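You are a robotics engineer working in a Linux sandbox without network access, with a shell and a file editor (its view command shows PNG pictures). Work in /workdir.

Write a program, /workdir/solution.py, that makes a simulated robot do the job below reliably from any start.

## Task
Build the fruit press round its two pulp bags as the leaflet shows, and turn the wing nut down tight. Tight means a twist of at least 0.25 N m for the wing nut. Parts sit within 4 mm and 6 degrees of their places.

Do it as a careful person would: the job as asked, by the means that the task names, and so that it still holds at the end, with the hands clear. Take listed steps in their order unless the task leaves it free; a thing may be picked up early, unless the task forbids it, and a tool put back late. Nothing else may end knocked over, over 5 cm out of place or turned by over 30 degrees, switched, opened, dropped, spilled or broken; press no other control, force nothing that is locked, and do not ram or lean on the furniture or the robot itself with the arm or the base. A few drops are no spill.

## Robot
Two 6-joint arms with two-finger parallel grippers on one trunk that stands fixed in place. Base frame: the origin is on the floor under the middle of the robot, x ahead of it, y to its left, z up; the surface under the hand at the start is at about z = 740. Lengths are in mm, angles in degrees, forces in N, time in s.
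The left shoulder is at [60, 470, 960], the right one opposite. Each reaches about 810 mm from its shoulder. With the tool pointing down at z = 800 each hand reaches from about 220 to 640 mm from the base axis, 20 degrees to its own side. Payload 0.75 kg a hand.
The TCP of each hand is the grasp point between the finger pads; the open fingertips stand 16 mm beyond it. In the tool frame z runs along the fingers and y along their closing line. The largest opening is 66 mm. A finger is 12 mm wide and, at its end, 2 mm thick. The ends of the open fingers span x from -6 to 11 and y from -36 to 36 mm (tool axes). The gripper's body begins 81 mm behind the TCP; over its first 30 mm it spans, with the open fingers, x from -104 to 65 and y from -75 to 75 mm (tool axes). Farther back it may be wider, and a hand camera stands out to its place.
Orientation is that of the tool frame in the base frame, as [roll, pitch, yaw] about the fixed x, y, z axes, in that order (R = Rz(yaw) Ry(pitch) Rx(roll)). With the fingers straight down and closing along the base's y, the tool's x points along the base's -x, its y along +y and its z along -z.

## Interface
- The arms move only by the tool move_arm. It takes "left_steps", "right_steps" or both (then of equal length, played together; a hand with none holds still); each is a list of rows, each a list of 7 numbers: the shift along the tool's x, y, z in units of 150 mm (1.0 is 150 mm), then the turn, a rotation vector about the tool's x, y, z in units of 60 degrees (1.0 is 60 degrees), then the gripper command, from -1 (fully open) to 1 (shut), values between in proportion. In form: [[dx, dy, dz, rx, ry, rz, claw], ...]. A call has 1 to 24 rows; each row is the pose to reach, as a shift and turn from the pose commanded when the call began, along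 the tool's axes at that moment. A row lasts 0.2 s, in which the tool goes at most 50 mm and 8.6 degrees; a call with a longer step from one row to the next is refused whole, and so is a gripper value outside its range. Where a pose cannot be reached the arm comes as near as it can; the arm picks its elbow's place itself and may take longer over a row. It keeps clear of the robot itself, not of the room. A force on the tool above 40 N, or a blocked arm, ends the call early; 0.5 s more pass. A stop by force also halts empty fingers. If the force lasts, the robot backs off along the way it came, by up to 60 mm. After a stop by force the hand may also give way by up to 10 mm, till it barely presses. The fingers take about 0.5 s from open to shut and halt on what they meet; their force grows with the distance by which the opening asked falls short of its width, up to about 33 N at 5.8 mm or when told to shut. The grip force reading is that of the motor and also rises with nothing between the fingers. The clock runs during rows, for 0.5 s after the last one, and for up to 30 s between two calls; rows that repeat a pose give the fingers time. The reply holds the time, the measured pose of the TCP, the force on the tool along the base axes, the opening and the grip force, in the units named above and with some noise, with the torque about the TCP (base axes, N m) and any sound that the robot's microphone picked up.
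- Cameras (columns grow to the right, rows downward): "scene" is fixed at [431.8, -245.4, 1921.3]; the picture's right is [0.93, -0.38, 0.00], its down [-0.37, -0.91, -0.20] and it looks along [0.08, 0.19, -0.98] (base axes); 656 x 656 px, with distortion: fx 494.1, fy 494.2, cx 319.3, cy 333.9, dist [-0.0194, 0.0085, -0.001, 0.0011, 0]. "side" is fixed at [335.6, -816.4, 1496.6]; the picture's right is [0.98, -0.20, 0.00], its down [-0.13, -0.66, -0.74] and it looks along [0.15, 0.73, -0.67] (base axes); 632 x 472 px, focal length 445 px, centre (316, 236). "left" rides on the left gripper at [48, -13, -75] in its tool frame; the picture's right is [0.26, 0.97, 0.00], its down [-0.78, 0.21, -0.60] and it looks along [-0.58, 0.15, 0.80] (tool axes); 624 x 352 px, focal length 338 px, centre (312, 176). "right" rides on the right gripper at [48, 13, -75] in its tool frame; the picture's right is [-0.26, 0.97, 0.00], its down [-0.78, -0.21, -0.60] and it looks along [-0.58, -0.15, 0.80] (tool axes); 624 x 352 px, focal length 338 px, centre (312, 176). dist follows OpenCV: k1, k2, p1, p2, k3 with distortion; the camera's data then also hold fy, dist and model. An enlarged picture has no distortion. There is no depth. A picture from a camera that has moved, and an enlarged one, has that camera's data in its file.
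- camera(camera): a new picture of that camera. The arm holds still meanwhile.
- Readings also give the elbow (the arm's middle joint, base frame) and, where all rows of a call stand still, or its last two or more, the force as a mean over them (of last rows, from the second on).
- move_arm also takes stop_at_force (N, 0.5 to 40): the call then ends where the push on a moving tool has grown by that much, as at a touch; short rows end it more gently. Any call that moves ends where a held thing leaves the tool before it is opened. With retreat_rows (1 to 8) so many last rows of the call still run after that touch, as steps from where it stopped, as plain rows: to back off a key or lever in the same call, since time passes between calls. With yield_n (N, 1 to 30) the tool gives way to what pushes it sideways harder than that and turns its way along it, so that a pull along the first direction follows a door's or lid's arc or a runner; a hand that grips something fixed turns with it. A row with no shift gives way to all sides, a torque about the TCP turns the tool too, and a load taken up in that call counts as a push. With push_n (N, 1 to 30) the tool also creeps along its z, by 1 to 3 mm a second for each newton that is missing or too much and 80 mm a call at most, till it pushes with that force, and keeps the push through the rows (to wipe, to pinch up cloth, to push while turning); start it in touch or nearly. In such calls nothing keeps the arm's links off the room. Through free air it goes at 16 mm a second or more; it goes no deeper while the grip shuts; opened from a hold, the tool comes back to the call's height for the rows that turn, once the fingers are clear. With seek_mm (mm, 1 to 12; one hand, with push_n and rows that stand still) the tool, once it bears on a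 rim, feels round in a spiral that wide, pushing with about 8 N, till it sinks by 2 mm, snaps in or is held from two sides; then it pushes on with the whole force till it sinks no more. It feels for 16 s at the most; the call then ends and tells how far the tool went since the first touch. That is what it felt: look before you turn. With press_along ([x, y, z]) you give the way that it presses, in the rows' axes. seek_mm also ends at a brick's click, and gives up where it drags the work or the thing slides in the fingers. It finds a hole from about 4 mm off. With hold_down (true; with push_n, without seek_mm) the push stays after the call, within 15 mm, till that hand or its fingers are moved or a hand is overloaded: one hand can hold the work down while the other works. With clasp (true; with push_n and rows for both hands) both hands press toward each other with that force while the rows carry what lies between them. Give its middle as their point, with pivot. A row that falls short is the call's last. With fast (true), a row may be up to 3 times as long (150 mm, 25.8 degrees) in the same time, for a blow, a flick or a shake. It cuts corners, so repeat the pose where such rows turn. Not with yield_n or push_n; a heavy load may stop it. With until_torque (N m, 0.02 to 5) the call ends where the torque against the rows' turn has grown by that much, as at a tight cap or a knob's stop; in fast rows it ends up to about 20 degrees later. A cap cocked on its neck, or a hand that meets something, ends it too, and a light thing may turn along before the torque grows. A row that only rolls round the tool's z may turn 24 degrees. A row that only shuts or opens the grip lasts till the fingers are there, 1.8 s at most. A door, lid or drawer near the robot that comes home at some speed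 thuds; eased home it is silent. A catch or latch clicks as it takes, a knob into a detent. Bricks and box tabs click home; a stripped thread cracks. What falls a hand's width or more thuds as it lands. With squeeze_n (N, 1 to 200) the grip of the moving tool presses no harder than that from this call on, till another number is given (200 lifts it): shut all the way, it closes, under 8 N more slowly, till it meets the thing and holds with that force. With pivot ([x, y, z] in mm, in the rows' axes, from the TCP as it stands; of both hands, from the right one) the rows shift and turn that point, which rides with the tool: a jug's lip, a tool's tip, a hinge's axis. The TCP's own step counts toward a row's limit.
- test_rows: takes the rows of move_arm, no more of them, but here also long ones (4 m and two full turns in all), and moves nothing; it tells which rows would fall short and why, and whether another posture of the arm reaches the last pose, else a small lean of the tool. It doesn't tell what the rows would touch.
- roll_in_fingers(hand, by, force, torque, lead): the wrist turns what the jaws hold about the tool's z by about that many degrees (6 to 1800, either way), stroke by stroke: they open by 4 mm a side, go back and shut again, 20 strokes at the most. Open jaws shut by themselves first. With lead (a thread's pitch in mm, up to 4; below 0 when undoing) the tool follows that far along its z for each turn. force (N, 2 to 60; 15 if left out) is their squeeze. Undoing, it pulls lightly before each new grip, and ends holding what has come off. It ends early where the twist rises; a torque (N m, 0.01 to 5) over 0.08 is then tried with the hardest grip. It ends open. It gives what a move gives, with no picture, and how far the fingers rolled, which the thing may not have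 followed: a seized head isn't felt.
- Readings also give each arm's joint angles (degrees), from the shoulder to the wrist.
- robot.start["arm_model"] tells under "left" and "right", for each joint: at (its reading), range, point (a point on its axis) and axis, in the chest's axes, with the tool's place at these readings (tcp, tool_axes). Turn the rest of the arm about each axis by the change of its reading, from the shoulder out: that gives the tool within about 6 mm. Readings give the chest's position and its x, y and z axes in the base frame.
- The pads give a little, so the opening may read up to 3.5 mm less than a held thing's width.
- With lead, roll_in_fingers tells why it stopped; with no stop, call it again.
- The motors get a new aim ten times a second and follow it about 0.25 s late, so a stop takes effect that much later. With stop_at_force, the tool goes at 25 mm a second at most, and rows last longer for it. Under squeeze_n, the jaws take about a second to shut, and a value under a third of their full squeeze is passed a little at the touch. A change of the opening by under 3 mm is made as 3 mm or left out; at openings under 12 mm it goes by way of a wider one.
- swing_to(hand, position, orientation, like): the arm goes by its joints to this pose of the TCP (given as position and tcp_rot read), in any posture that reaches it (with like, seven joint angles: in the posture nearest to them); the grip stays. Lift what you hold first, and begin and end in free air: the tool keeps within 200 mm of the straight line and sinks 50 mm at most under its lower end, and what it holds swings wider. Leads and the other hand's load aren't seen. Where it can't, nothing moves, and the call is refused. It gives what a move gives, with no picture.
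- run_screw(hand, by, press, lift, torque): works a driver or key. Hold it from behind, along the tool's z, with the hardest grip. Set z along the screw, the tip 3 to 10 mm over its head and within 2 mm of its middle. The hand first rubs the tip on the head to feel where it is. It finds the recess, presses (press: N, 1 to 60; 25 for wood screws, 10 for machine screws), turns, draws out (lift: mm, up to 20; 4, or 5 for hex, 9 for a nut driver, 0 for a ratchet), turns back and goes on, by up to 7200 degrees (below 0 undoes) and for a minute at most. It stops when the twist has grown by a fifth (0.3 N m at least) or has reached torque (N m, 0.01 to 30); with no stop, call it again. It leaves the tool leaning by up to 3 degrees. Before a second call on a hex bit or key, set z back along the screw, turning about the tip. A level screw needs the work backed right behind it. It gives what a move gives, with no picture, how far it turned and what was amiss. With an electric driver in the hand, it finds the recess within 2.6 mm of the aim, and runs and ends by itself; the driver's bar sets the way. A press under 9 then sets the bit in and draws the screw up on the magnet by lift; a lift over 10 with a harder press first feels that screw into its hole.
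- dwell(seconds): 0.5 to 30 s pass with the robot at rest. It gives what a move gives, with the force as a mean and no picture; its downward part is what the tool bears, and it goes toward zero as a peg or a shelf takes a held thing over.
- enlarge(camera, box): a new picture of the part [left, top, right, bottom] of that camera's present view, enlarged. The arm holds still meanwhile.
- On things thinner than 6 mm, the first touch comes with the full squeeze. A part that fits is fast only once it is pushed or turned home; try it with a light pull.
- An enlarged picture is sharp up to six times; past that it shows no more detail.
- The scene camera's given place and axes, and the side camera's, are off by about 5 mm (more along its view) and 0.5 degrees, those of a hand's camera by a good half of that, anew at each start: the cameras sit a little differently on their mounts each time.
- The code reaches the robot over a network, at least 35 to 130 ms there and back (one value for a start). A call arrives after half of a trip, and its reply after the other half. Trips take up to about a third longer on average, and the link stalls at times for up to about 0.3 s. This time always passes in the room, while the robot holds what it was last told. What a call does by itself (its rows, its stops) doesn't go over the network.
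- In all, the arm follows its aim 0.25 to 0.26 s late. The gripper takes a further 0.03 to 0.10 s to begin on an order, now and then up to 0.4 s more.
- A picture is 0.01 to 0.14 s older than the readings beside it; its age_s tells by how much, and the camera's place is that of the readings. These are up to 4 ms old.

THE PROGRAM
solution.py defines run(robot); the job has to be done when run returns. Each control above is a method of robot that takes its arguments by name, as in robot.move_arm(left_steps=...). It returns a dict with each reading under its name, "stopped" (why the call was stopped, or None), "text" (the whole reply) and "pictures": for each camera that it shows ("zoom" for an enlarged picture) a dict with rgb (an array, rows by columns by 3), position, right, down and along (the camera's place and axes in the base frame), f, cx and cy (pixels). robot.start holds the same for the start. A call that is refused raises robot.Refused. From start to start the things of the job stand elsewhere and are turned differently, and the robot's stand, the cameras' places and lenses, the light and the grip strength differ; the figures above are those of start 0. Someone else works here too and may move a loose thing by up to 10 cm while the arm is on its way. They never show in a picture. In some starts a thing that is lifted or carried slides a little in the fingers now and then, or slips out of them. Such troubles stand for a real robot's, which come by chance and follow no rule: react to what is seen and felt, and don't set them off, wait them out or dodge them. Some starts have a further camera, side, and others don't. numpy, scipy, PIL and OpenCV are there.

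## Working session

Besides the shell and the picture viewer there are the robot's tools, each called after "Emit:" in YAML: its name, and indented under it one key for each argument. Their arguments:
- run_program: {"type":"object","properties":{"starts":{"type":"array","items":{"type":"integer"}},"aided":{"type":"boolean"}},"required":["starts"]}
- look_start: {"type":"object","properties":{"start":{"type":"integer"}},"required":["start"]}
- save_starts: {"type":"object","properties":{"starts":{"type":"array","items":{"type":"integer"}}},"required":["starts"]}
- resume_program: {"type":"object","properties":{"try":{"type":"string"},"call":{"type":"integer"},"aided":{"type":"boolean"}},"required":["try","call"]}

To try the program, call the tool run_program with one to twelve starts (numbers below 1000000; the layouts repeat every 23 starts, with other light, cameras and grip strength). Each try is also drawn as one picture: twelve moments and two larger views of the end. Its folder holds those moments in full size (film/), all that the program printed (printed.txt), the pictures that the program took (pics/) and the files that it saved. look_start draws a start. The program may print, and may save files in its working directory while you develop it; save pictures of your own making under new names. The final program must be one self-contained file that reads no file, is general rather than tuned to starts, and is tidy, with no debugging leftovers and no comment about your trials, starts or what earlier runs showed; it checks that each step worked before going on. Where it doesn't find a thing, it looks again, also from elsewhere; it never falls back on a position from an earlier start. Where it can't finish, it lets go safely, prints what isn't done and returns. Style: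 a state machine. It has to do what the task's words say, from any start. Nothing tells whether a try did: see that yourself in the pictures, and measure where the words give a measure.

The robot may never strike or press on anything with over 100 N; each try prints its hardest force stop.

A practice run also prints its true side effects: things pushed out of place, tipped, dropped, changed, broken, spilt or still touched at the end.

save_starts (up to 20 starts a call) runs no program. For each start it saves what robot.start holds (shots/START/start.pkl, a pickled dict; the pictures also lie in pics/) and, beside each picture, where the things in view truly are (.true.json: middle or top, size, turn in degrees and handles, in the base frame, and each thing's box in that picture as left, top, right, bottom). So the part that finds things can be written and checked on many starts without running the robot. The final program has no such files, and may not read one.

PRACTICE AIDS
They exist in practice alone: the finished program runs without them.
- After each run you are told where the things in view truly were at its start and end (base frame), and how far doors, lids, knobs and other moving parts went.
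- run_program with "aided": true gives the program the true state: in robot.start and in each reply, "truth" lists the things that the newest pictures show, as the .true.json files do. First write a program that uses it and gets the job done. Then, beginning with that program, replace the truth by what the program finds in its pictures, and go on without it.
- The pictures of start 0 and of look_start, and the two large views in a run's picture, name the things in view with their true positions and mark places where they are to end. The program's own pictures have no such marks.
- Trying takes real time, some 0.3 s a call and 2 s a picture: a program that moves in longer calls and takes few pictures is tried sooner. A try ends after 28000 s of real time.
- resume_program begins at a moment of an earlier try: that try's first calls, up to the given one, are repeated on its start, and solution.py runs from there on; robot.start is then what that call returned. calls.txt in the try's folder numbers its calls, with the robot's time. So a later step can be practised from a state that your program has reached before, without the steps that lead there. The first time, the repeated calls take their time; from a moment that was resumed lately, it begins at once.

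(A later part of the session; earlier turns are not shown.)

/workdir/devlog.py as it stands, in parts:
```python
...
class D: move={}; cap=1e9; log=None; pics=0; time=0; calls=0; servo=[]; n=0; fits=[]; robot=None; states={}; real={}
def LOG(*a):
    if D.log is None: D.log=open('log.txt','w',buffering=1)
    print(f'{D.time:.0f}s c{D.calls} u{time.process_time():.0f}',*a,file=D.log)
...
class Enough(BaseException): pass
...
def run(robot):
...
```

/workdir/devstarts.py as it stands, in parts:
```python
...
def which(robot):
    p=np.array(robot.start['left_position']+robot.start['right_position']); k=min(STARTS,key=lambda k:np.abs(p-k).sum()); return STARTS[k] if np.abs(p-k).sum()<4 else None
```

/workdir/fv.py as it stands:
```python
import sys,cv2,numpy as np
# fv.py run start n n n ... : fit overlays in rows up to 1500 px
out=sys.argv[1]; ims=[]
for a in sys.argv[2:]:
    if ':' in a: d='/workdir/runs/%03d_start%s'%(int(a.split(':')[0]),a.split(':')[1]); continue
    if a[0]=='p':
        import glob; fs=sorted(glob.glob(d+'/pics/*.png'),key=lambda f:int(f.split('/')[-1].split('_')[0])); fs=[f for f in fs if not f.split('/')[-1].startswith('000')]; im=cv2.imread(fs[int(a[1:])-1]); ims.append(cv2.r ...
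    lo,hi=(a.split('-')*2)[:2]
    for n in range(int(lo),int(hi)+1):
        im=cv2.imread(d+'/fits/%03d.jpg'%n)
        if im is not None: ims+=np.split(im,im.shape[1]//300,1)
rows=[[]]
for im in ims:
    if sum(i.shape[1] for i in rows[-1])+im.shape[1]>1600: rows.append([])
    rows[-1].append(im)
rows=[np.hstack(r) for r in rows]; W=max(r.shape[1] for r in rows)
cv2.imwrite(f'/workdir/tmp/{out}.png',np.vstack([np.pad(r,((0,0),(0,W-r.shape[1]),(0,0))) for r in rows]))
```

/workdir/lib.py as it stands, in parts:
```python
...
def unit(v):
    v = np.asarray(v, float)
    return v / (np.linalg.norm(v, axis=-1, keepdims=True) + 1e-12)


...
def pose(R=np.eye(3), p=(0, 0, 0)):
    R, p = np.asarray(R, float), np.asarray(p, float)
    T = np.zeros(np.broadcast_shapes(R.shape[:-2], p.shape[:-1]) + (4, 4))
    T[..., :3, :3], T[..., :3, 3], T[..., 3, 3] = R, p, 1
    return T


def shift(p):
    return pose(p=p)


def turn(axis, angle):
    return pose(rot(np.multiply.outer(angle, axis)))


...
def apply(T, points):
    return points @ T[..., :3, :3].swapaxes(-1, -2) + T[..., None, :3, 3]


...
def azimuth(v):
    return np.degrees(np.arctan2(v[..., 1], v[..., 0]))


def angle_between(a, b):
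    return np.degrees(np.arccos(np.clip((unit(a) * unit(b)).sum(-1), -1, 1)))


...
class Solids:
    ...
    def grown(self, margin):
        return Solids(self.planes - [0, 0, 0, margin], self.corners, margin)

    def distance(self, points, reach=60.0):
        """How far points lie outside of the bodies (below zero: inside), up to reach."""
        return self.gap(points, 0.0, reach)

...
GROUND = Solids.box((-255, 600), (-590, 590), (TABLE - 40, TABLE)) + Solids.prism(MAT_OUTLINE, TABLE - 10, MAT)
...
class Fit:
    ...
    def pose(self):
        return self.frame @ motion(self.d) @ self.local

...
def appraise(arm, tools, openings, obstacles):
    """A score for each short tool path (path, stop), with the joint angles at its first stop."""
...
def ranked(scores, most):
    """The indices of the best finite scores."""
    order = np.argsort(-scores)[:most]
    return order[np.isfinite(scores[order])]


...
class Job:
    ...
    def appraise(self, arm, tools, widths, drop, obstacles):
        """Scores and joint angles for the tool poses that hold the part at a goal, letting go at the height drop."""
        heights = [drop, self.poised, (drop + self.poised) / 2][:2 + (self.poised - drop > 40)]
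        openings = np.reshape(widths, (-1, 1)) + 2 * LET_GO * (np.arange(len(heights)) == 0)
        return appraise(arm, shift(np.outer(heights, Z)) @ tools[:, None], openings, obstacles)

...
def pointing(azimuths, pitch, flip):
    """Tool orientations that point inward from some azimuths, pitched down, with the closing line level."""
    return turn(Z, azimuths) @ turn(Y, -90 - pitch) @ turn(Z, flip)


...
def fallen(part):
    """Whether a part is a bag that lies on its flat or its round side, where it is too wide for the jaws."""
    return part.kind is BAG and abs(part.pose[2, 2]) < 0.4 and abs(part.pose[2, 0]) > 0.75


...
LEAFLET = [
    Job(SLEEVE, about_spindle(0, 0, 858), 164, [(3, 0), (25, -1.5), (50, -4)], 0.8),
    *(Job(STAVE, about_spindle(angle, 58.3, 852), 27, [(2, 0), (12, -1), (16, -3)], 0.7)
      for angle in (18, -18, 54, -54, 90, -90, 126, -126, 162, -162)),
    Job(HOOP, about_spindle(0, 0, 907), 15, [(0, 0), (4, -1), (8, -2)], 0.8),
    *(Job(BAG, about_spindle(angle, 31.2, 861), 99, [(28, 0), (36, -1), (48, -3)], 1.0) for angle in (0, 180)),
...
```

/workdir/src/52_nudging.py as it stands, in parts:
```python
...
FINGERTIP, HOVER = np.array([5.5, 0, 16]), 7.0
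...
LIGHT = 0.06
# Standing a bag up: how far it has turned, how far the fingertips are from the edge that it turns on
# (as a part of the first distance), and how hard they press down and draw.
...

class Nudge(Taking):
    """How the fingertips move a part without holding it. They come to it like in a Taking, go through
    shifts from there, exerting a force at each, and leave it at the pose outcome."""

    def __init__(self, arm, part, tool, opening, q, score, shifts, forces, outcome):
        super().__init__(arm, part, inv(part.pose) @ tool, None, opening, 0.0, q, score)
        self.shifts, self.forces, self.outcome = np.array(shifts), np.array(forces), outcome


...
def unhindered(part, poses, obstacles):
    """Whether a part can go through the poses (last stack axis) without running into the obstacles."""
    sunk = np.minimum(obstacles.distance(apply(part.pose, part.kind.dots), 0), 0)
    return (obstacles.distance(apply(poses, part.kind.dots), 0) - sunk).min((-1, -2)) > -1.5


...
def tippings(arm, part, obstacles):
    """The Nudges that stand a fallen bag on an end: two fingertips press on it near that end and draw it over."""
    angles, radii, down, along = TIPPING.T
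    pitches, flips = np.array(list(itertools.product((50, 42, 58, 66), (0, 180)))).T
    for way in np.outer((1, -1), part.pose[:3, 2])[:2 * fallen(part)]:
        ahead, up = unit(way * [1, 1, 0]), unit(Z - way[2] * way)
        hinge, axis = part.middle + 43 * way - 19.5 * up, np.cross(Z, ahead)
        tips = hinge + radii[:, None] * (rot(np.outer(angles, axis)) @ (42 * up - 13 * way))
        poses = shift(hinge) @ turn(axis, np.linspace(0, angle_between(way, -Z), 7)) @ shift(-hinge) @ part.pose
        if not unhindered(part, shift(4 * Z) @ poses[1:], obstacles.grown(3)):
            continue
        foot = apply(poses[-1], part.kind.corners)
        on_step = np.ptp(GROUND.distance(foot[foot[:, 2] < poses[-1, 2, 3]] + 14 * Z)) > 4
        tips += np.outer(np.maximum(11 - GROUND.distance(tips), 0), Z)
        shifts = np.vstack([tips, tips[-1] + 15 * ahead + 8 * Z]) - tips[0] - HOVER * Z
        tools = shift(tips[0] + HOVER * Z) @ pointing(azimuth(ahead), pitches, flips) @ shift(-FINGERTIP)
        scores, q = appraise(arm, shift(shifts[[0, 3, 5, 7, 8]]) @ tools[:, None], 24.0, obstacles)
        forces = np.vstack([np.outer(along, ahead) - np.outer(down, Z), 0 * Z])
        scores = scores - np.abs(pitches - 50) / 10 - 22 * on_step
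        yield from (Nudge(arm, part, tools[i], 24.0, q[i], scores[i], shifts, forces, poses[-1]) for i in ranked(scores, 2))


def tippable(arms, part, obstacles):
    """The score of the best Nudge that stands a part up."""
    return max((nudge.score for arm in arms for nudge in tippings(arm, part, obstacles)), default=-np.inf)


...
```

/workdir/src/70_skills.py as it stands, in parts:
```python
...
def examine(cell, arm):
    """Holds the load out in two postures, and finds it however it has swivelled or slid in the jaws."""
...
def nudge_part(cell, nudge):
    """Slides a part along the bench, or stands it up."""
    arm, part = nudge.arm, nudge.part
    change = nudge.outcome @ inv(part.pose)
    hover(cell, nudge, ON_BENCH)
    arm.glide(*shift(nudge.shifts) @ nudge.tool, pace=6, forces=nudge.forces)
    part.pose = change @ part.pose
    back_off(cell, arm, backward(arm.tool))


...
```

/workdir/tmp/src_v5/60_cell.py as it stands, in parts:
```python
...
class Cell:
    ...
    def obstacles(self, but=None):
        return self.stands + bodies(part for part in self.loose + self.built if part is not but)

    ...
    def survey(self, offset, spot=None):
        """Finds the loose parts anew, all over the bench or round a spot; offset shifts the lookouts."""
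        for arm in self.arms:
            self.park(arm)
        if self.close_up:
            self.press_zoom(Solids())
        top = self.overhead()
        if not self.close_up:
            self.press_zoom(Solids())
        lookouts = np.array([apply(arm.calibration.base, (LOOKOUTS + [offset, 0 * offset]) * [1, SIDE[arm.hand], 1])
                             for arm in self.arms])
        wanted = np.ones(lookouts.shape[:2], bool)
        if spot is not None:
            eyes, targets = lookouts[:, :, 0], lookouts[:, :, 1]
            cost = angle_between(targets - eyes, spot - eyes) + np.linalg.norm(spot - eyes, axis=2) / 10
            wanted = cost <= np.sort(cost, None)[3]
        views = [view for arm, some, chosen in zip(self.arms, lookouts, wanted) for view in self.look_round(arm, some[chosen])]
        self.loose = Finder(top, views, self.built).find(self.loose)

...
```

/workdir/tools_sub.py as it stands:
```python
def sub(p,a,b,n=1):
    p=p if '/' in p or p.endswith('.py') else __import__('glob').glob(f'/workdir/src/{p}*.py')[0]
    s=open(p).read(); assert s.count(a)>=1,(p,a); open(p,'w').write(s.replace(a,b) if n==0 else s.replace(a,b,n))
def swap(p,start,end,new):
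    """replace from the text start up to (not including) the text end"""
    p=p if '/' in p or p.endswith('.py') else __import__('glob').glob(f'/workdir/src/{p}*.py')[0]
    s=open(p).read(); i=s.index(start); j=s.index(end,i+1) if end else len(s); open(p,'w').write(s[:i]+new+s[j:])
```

```bash
cd /workdir; for s in 4 7 16 24 27 39; do echo == $s; grep -h "RESULT\|TROUBLE\|Error" runs/021_start$s/log.txt | cut -d' ' -f1,4- | sed 's/RESULT //; s/the right arm stopped: //' | cut -c1-400 | awk '{k=$2$3$4$5; if(k!=p) print; p=k}' | head -8; done
```

```text
== 4
140s TROUBLE stopped in row 6 (right hand): the force on the tool passed its limit at 46 N (the readings are from after the stop); the commanded pose is now the measured one
187s A roundup pitch 68 x0.4 az25: [21,17 F5,29 b0,0 t90] [30,19 F-10,17 b7,8 t76] [37,18 F-11,14 b11,12 t67] [45,17 F-11,15 b14,15 t61] [54,16 F-6,16 b23,21 t48] [64,12 F2,18 b34,25 t33] [83,-13 F-6,-1 b57,23 t0] [88,-19 F-9,-4 b57,23 t0] [91,-15 F-14,-5 b57,23 t0] [95,-11 F-16,-4 b57,23 t0] [103,-8 F-10,-1 b57,23 t0] END t0 moved 57
216s C roundup pitch 59 x-0.5 az29: [19,21 F12,32 b0,0 t90] [100,-8 F-16,-4 b60,23 t0] END t0 moved 60
254s B roundup pitch 58 x-0.5 az29: [22,16 F9,32 b-1,0 t90] [33,16 F-2,22 b6,8 t75] [42,13 F-1,23 b13,15 t61] [51,12 F-1,22 b22,21 t48] [58,10 F9,17 b30,24 t38] [81,-13 F-3,-2 b56,23 t0] [82,-12 F-3,-6 b56,23 t0] [83,-4 F-8,-4 b56,23 t0] [84,2 F-10,-6 b56,23 t0] [90,2 F-10,-5 b56,23 t0] [97,-2 F-8,-6 b56,23 t0] END t0 moved 56
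276s TROUBLE stopped in row 7 (right hand): the force on the tool passed its limit at 40 N (the readings are from after the stop); the commanded pose is now the measured one
311s E roundup pitch 59 x-0.5 az32: [21,12 F11,32 b0,0 t90] [27,13 F-12,20 b4,5 t81] [37,11 F-9,20 b12,14 t65] [45,9 F-6,19 b14,16 t59] [57,5 F-1,17 b27,23 t42] [74,-17 F-5,0 b57,23 t0] [76,-17 F-9,-2 b57,23 t0] [81,-17 F-4,-4 b57,23 t0] [83,-14 F-8,-5 b57,23 t0] [88,-13 F-9,-5 b57,23 t0] [93,-13 F-11,-5 b57,23 t0] END t0 moved 57
332s TROUBLE stopped in row 8 (right hand): the force on the tool passed its limit at 40 N (the readings are from after the stop); the commanded pose is now the measured one
367s A roundup pitch 52 x-0.6 az35: [21,18 F9,30 b0,0 t90] [32,19 F-6,19 b6,9 t74] [40,17 F-4,18 b13,15 t61] [47,15 F-6,17 b21,20 t51] [57,12 F2,18 b32,25 t35] [74,-12 F-2,1 b-4,0 t90] [81,-18 F-10,-2 b-4,0 t90] [86,-17 F-4,-2 b-4,0 t90] [91,-17 F-9,-4 b-4,0 t90] [97,-17 F-10,-3 b-4,0 t90] [101,-16 F-10,-5 b-4,0 t90] END t90 moved -4
== 7
108s TROUBLE the bag is not where it was
== 16
135s E flatup pitch 53 x-0.6 az36: [20,22 F12,34 b-1,0 t90] [24,24 F-18,24 b2,4 t84] [33,24 F-13,26 b8,10 t72] [41,24 F-12,27 b14,16 t61] [47,23 F-8,24 b20,20 t53] [56,23 F-5,22 b28,23 t41] [66,20 F1,20 b38,26 t28] [85,-16 F-1,4 b56,23 t0] [86,-12 F-11,-6 b56,23 t0] [89,-12 F-12,-5 b56,23 t0] [93,-9 F-10,-3 b56,23 t0] END t0 moved 56
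149s TROUBLE the bag is not where it was
207s TROUBLE stopped in row 4 (right hand): the force on the tool passed its limit at 40 N (the readings are from after the stop); the commanded pose is now the measured one
214s TROUBLE the bag is not where it was
229s TROUBLE stopped in row 4 (right hand): the force on the tool passed its limit at 40 N (the readings are from after the stop); the commanded pose is now the measured one
237s TROUBLE the bag is not where it was
252s TROUBLE stopped in row 4 (right hand): the force on the tool passed its limit at 40 N (the readings are from after the stop); the commanded pose is now the measured one
267s TROUBLE the bag is not where it was
== 24
166s A flatup pitch 45 x-0.7 az-5: [17,21 F4,27 b0,0 t90] [25,22 F-10,17 b2,2 t86] [33,22 F-6,20 b7,9 t75] [40,22 F-5,22 b13,14 t64] [53,19 F5,26 b25,22 t46] [57,18 F4,29 b29,24 t40] [80,2 F-1,1 b53,23 t0] [81,1 F2,-2 b53,23 t0] [90,-1 F-4,-5 b53,23 t0] [98,0 F-6,-5 b53,23 t0] [107,1 F-4,-4 b53,23 t0] END t0 moved 53
185s C flatup pitch 43 x-0.7 az-4: [16,23 F4,24 b0,0 t90] [105,1 F-4,-6 b-0,0 t90] END t90 moved 0
201s TROUBLE stopped in row 4 (right hand): the force on the tool passed its limit at 51 N (the readings are from after the stop); the commanded pose is now the measured one
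208s TROUBLE the bag is not where it was
236s E flatup pitch 43 x-0.7 az-13: [17,23 F5,28 b1,0 t90] [27,22 F-5,25 b0,0 t90] [33,21 F-4,27 b0,0 t90] [51,17 F8,28 b11,13 t66] [70,-11 F-0,3 b41,23 t0] [71,-5 F-3,-5 b41,23 t0] [77,-3 F-4,-5 b41,23 t0] [80,-1 F-2,-6 b41,23 t0] [83,-0 F-4,-5 b41,23 t0] [86,0 F-5,-3 b41,23 t0] [95,-7 F-3,3 b41,23 t0] END t0 moved 41
282s F flatup pitch 44 x-0.7 az-5: [19,22 F2,37 b0,0 t90] [93,0 F-2,3 b52,23 t0] END t0 moved 52
295s TROUBLE the bag is not where it was
337s B flatup pitch 43 x-0.7 az-5: [18,21 F8,38 b0,0 t90] [28,19 F-6,30 b0,0 t90] [40,13 F-4,29 b2,6 t84] [68,-14 F-0,7 b27,23 t0] [73,-14 F-2,1 b27,23 t0] [80,-13 F-5,-6 b27,23 t0] [80,-9 F-2,-6 b27,23 t0] [80,-4 F-4,-5 b27,23 t0] [83,-2 F-5,-5 b27,23 t0] [87,-2 F-5,-3 b27,23 t0] [94,-6 F-2,4 b27,23 t0] END t0 moved 27
== 27
136s D roundup pitch 67 x-0.4 az22: [23,14 F5,33 b0,0 t90] [102,-11 F-25,-2 b62,23 t0] END t0 moved 62
171s E roundup pitch 68 x-0.4 az23: [23,11 F20,29 b0,0 t90] [31,11 F-11,22 b5,7 t77] [38,10 F-13,20 b10,12 t68] [46,9 F-10,20 b15,17 t58] [60,4 F2,20 b33,25 t34] [77,-19 F-11,1 b-3,0 t90] [80,-19 F-11,-1 b-3,0 t90] [82,-17 F-12,-5 b-3,0 t90] [87,-14 F-12,-5 b-3,0 t90] [91,-14 F-12,-5 b-3,0 t90] [95,-16 F-13,-5 b-3,0 t90] END t90 moved -3
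187s TROUBLE stopped in row 8 (right hand): the force on the tool passed its limit at 46 N (the readings are from after the stop); the commanded pose is now the measured one
218s A roundup pitch 68 x0.4 az24: [20,18 F3,27 b0,0 t90] [29,18 F-10,17 b5,7 t77] [37,18 F-11,16 b10,12 t67] [42,19 F-11,16 b14,16 t60] [51,18 F-7,18 b22,21 t49] [63,15 F-0,19 b35,25 t32] [80,-7 F-2,3 b58,23 t0] [86,-18 F-10,-4 b58,23 t0] [93,-19 F-12,-4 b58,23 t0] [100,-19 F-12,-4 b58,23 t0] [106,-18 F-11,-5 b58,23 t0] END t0 moved 58
237s C roundup pitch 69 x0.4 az23: [21,16 F1,28 b0,0 t90] [108,-19 F-12,-5 b61,23 t0] END t0 moved 61
256s TROUBLE stopped in row 8 (right hand): the force on the tool passed its limit at 46 N (the readings are from after the stop); the commanded pose is now the measured one
342s A roundup pitch 60 x-0.5 az23: [19,17 F-2,29 b-1,0 t90] [29,18 F-10,17 b5,8 t77] [37,17 F-7,18 b12,14 t64] [45,17 F-8,16 b18,19 t54] [51,16 F-5,17 b25,22 t45] [61,12 F3,19 b36,26 t30] [84,-19 F-7,-0 b58,23 t0] [87,-19 F-12,-4 b58,23 t0] [93,-19 F-10,-3 b58,23 t0] [102,-19 F-12,-4 b58,23 t0] [107,-19 F-11,-3 b58,23 t0] END t0 moved 58
365s C roundup pitch 60 x-0.5 az24: [19,20 F-0,30 b0,0 t90] [109,-17 F-11,-3 b60,23 t0] END t0 moved 60
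== 39
```

```bash
cd /workdir && grep -h "fit[1-6] \|NUDGE" runs/021_start7/log.txt | head -9 | cut -c1-190; grep -h "fit[1-6] \|NUDGE" runs/021_start39/log.txt | head -9 | cut -c1-190; python fv.py a 21:7 2 4 21:4 2 4 20:7 2 20:10 4 6; grep -h "fit[3-8] " runs/020_start10/log.txt | cut -c1-150;  sed -n 60,119p src/35_finder.py
```

```text
70s c58 u35 NUDGE nudge bag[ 174. -350.  761.] right tip[ 129. -376.  764.] dir[0.52, 0.28, -0.81] stroke[ 53. -16.  -0.] to[ 213. -353.  761.] score 2.6
106s c62 u35   fit1 close_in bag q0.71 views [27] d [-1.9 -0.3  1.3 -0.   0.2 -0.5] at [ 171.9 -350.6  762.7]
108s c64 u35   fit2 close_in bag q0.44 views [27, 28] d [-1.9 -0.3  1.1 -0.   0.1 -0.8] at [ 171.8 -350.6  762.5]
110s c67 u38 NUDGE nudge bag[ 172. -351.  763.] right tip[ 127. -376.  766.] dir[0.52, 0.28, -0.81] stroke[ 52. -17.  -0.] to[ 212. -354.  763.] score 2.8
114s c70 u38   fit3 close_in bag q0.21 views [31] d [-0.  -0.4 -0.6  0.3 -0.6  0.2] at [ 171.8 -351.   762.1]
116s c72 u38   fit4 close_in bag q0.56 views [31, 32] d [-16.8  -3.    2.1   1.5 -29.1 -15.9] at [ 155.1 -353.6  764.8]
117s c75 u40 NUDGE nudge bag[ 172. -351.  763.] right tip[ 127. -376.  766.] dir[0.52, 0.28, -0.81] stroke[ 52. -17.  -0.] to[ 212. -354.  763.] score 2.8
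121s c78 u40   fit5 close_in bag q0.42 views [35] d [-13.1 -18.    0.9  -0.3 -19.6 -16.4] at [ 158.8 -368.6  763.6]
123s c80 u40   fit6 close_in bag q0.42 views [35, 36] d [-12.2 -14.5   1.4   4.  -10.8 -14.5] at [ 159.6 -365.1  764.1]
69s c58 u20 NUDGE nudge bag[ 165. -272.  760.] right tip[ 122. -298.  755.] dir[0.48, 0.34, -0.81] stroke[49. 26.  0.] to[ 214. -245.  760.] score 2.6
91s c62 u20   fit1 close_in bag q0.70 views [27] d [-0.7  0.5  0.4 -1.3 -0.3 -0.5] at [ 164.7 -271.1  760.4]
92s c64 u20   fit2 close_in bag q0.74 views [27, 28] d [ 0.3 -0.   0.1 -1.   0.2  0.1] at [ 165.7 -271.6  760.1]
102s c71 u22 NUDGE nudge bag[ 214. -251.  760.] right tip[ 187. -296.  762.] dir[0.6, 0.44, -0.67] stroke[23. 19.  0.] to[ 233. -230.  760.] score 2.5
107s c74 u22   fit3 close_in bag q0.81 views [30] d [-0.3  0.6  0.5  0.5 -0.3  0.7] at [ 214.1 -250.   760.5]
108s c76 u22   fit4 close_in bag q0.75 views [30, 31] d [0.6 0.2 0.2 1.3 0.1 1.4] at [ 215.  -250.3  760.2]
116s c82 u24 NUDGE None
148s c100 u26   fit3 close_in bag q0.89 views [40] d [-26.   10.9  -2.4   2.3  -1.1  17.3] at [  85.6 -507.6  757.9]
149s c102 u26   fit4 close_in bag q0.90 views [40, 41] d [-26.4  11.2  -2.   -1.4  -2.2  17.1] at [  85.2 -507.3  758.2]
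199s c136 u30   fit5 close_in bag q0.75 views [55] d [-1.4  2.   2.6  1.8  3.2  1.4] at [  81.8 -505.   760.2]
200s c138 u31   fit6 close_in bag q0.64 views [55, 56] d [-2.2  2.1  3.   2.2  3.5  1.4] at [  81.  -504.9  760.5]
245s c171 u35   fit7 close_in bag q0.40 views [70] d [ 23.1   3.2   6.8  -2.   -9.5 -30.9] at [ 133.6 -498.3  767.3]
247s c173 u35   fit8 close_in bag q0.44 views [70, 71] d [-26.8   2.3  -4.3  -5.4   3.5  -7.6] at [  83.7 -499.2  756.3]

    def guesses(self, kind, most):
        """Likely poses of a kind of part among the edges that nothing explains yet, the best first."""
        views = [view.without(mask) for view, mask in zip(self.views, self.claimed)]
        top, random = views[0], np.random.default_rng(most)
        edges = kind.edges[random.permutation(len(kind.edges))[:70]]
        results = []
        for order, rest in enumerate(kind.rests):
            alike = (angle_between(kind.twins[:, :3, :3] @ rest[2, :3], rest[2, :3]) < 1).sum()
            poses = turn(Z, np.arange(0, 360 / alike, 7.5)) @ rest
            if rest[2, 3] > MAT + 55:
                found = top.scan(kind.edges, poses, 300, level=1, tile=64)
                scatter, heights, tries = [2, 2, 0, 1.5, 1.5, 9], [0, -12], 4 * most
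            else:
                found = top.scan(kind.edges, poses, 300)
                scatter, heights, tries = [1.5, 1.5, 0, 7, 7, 3], [0, -12, 0, -5, 10, -12, -3, 24, 5, 16], most
            plausible = (T for T in found[on_bench(found[:, :3, 3])]
                         if kind.matches(top, apply(T, kind.points[::6])).mean() > 0.3
                         and self.solids.hide(apply(T, kind.points[::6]), top.eye).mean() < 0.7)
            for T in itertools.islice(plausible, tries):
                ray = (top.eye - T[:3, 3]) / (top.eye - T[:3, 3])[2]
                change = random.normal(size=(120, 6)) * scatter * (random.random((120, 6)) < 0.45)
                change[:10] = 0
                change[:, :3] += np.outer(np.resize(heights, 120), ray)
                trials = shift(T[:3, 3]) @ motion(change) @ pose(T[:3, :3])
                support, count = np.sum([view.rate(edges, trials, 3, True) for view in views
                                         if view is top or view.sees(T[:3, 3], self.parts[0].solids)], axis=0)
                score = support / (count + 15) - 0.012 * self.oddness(kind, trials) - 0.01 * order
                results.append((score.max(), trials[score.argmax()]))
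        return [T for _, T in sorted(results, key=lambda result: -result[0])]

    def judge(self, part):
        """How well a part explains edges that nothing else does; zero if it cannot be there."""
        cover = RACK_SOLID + self.solids
        if ((GROUND + self.solids).distance(part.points, 0).clip(-6, -2).mean() < -2.25
                or (RACK_SOLID.distance(part.points, 0) < -3).mean() > 0.3 or tinted(part, self.views, cover) < 0.55):
            return 0.0
        edges, support, count = part.edges, 0.0, 5.0 + len(self.views) / 1.5
        for view, mask in zip(self.views, self.claimed):
            shown = edges[view.shown(edges, cover + part.core)]
            if len(shown):
                u, v = view.project(shown.points).round().astype(int).T
                weight = 1 - 0.9 * mask[v, u]
                support, count = support + weight @ view.probe(shown, 0.7)[2], count + weight.sum()
        return support / count / part.kind.contrast - 0.01 * self.oddness(part.kind, part.pose)

    def consider(self, kind, T, *scope):
        """Fits a part from a rough pose, and accepts it or keeps it in mind."""
        part = Part(kind, fit_part(kind, T, self.views, RACK_SOLID + self.solids, *scope).pose)
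        part.quality = self.judge(part)
        (self.accept if part.quality > self.SURE else self.doubtful.append)(part)
        return part.quality > self.SURE

    def seek(self, kind, most, patience):
        for T in self.guesses(kind, most):
            if not self.lacking(kind) or patience <= 0:
                break
            if self.solids.grown(3).hide(apply(T, kind.points[::4]), self.top.eye).mean() < 0.75:
                patience -= not self.consider(kind, T)
```

View /workdir/tmp/a.png

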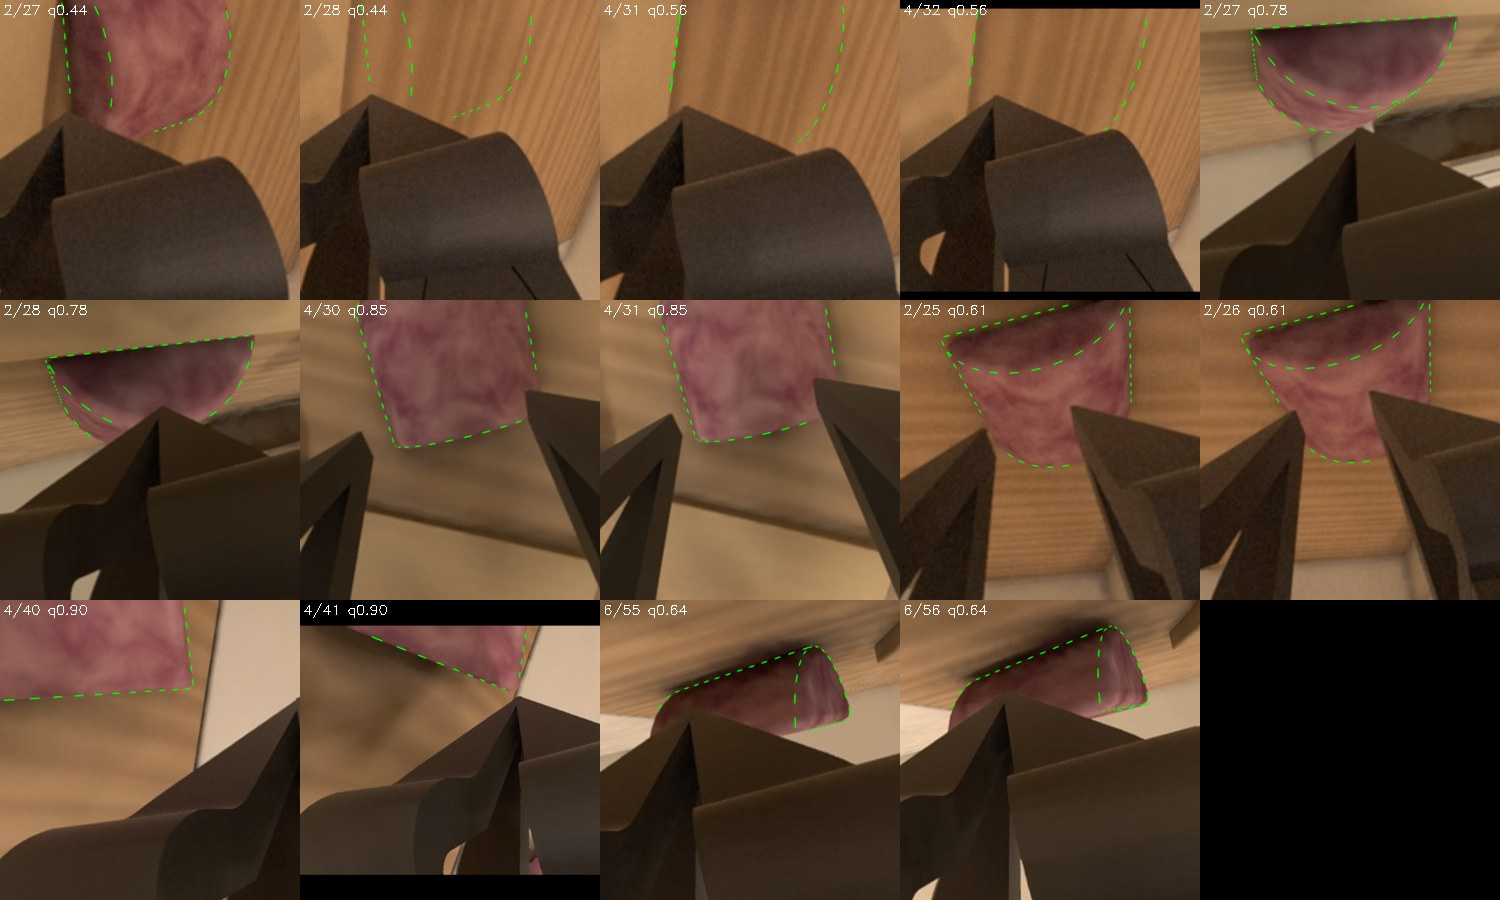

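```bash
cd /workdir && PYTHONPATH=. python - <<'E'
from tools_sub import *
f='src/52_nudging.py'
swap(f,'# Standing a bag up:','\n\nclass Nudge','''# Standing a bag up: how far the fingertips have drawn and sunk, and how hard they draw and press down.
# They ease off as it rises, or its lower end would shoot away.
TIPPING = np.array([(0, 0, 0, 9), (20, 0, 2.5, 8), (35, 0, 1, 4), (45, 1, 0, 1), (55, 5, 0, 0), (65, 12, 0, 0),
                    (75, 16, 0, 0), (88, 8, 0, 0)])
''')
swap(f,'    angles, radii, down, along = TIPPING.T','\n\ndef tippable','''    pitches, flips = np.array(list(itertools.product((58, 50, 66, 42), (0, 180)))).T
    for way in np.outer((1, -1), part.pose[:3, 2])[:2 * fallen(part)]:
        ahead, up = unit(way * [1, 1, 0]), unit(Z - way[2] * way)
        hinge, start = part.middle + 40 * way - 19.5 * up, part.middle + 21 * way + 19.5 * up + 10 * Z
        poses = shift(hinge) @ turn(np.cross(Z, ahead), np.linspace(0, angle_between(way, -Z), 7)) @ shift(-hinge) @ part.pose
        if not unhindered(part, shift(4 * Z) @ poses[1:], obstacles.grown(3)):
            continue
        foot = apply(poses[-1], part.kind.corners)
        on_step = np.ptp(GROUND.distance(foot[foot[:, 2] < poses[-1, 2, 3]] + 14 * Z)) > 4
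        shifts, forces = TIPPING[:, :2] @ [ahead, -Z] - 10 * Z, TIPPING[:, 2:] @ [ahead, -Z]
        tools = shift(start) @ pointing(azimuth(ahead), pitches, flips) @ shift(-FINGERTIP)
        scores, q = appraise(arm, shift(shifts[[0, 3, 6, 7]]) @ tools[:, None], 24.0, obstacles)
        scores = scores - np.abs(pitches - 57) / 10 - 22 * on_step
        yield from (Nudge(arm, part, tools[i], 24.0, q[i], scores[i], shifts, forces, poses[-1]) for i in ranked(scores, 2))
''')
sub('src/70_skills.py','''    part.pose = change @ part.pose
''','''    part.pose, part.quality = change @ part.pose, 0.0
''')
sub('src/60_cell.py','''            wanted = cost <= np.sort(cost, None)[3]
''','''            wanted = cost <= np.sort(cost, None)[3]
            targets += (spot - targets) * 0.6
''')
E
cat > tmp/m_exp.py <<'E'
def main(b):
    s=which(b.cell.robot)
    LOG('start',s); L=LEAFLET; D.cap=330; b.jobs=L[12:13]; G=globals(); others=[]
    def only(f):
        def g(arms,parts,*a):
            if not others: others.append([p.middle for p in parts if not fallen(p)])
            return f(arms,[p for p in parts if all(np.linalg.norm(p.middle-m)>25 for m in others[0])],*a)
        return g
    G['plan_taking'],G['plan_nudging']=only(plan_taking),only(plan_nudging)
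    pick_=b.pick
    def p():
        pick_(); b.examine(); raise Enough()
    b.pick=p
    b.run()
E
./build.sh && ./py tmp/t1.py 9 10 1 4 7 16 19 | cut -c1-150 | grep -v "^[0-9]" | sed 's/q\[[^]]*\]//'; ./build.sh devlog.py devstarts.py tmp/m_exp.py
```

```text
  TIP r tip[ 141 -152 792] dir[ 0.3 0.4 -0.8] x0.5  stroke[-47 -74 -18] to [ 120 -185 783] ax[0 0 1] sc -18.4 -> take 8 3s
  slide r tip[ 33 -444 756] dir[ 0.1 -0.6 -0.8] x-0.0  stroke[-18 -24 -0] to [ 20 -517 761] ax[-0.1 1 -0.1] sc 4.0
  TIP r tip[ 18 -495 789] dir[ 0 -0.5 -0.8] x-0.5  stroke[ -8 88 -18] to [ 15 -460 778] ax[-0 0 -1] sc 4.7 -> take 13 4s
  slide r tip[ -84 -461 764] dir[ 0.1 -0.6 -0.8] x0.6  stroke[ 13 -54 -0] to [ -17 -507 762] ax[ 1 -0.3 0.1] sc 3.4
  TIP r tip[ -39 -501 790] dir[ 0.7 -0.2 -0.7] x0.7  stroke[-84 26 -18] to [ -72 -490 779] ax[ 0 -0 1] sc 2.9 -> take 5 5s
  TIP r tip[ 153 -318 791] dir[ 0.4 0.1 -0.9] x-0.4  stroke[-87 -14 -18] to [ 117 -324 781] ax[-0 -0 -1] sc -19.8 -> take 7 3s
  TIP r tip[ 152 -357 790] dir[ 0.4 0.1 -0.9] x-0.4  stroke[-85 -24 -18] to [ 118 -367 780] ax[-0 -0 -1] sc -18.8 -> take 7 3s
  TIP r tip[ 150 -287 789] dir[ 0.4 0.4 -0.8] x-0.5  stroke[-62 -63 -18] to [ 125 -312 778] ax[0 0 1] sc -17.3 -> take 5 6s
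  TIP r tip[ 152 -353 800] dir[ 0.4 0.3 -0.8] x-0.5  stroke[-71 -52 -18] to [ 119 -377 792] ax[-0 -0 -1] sc -17.3 -> take 13 4s
```

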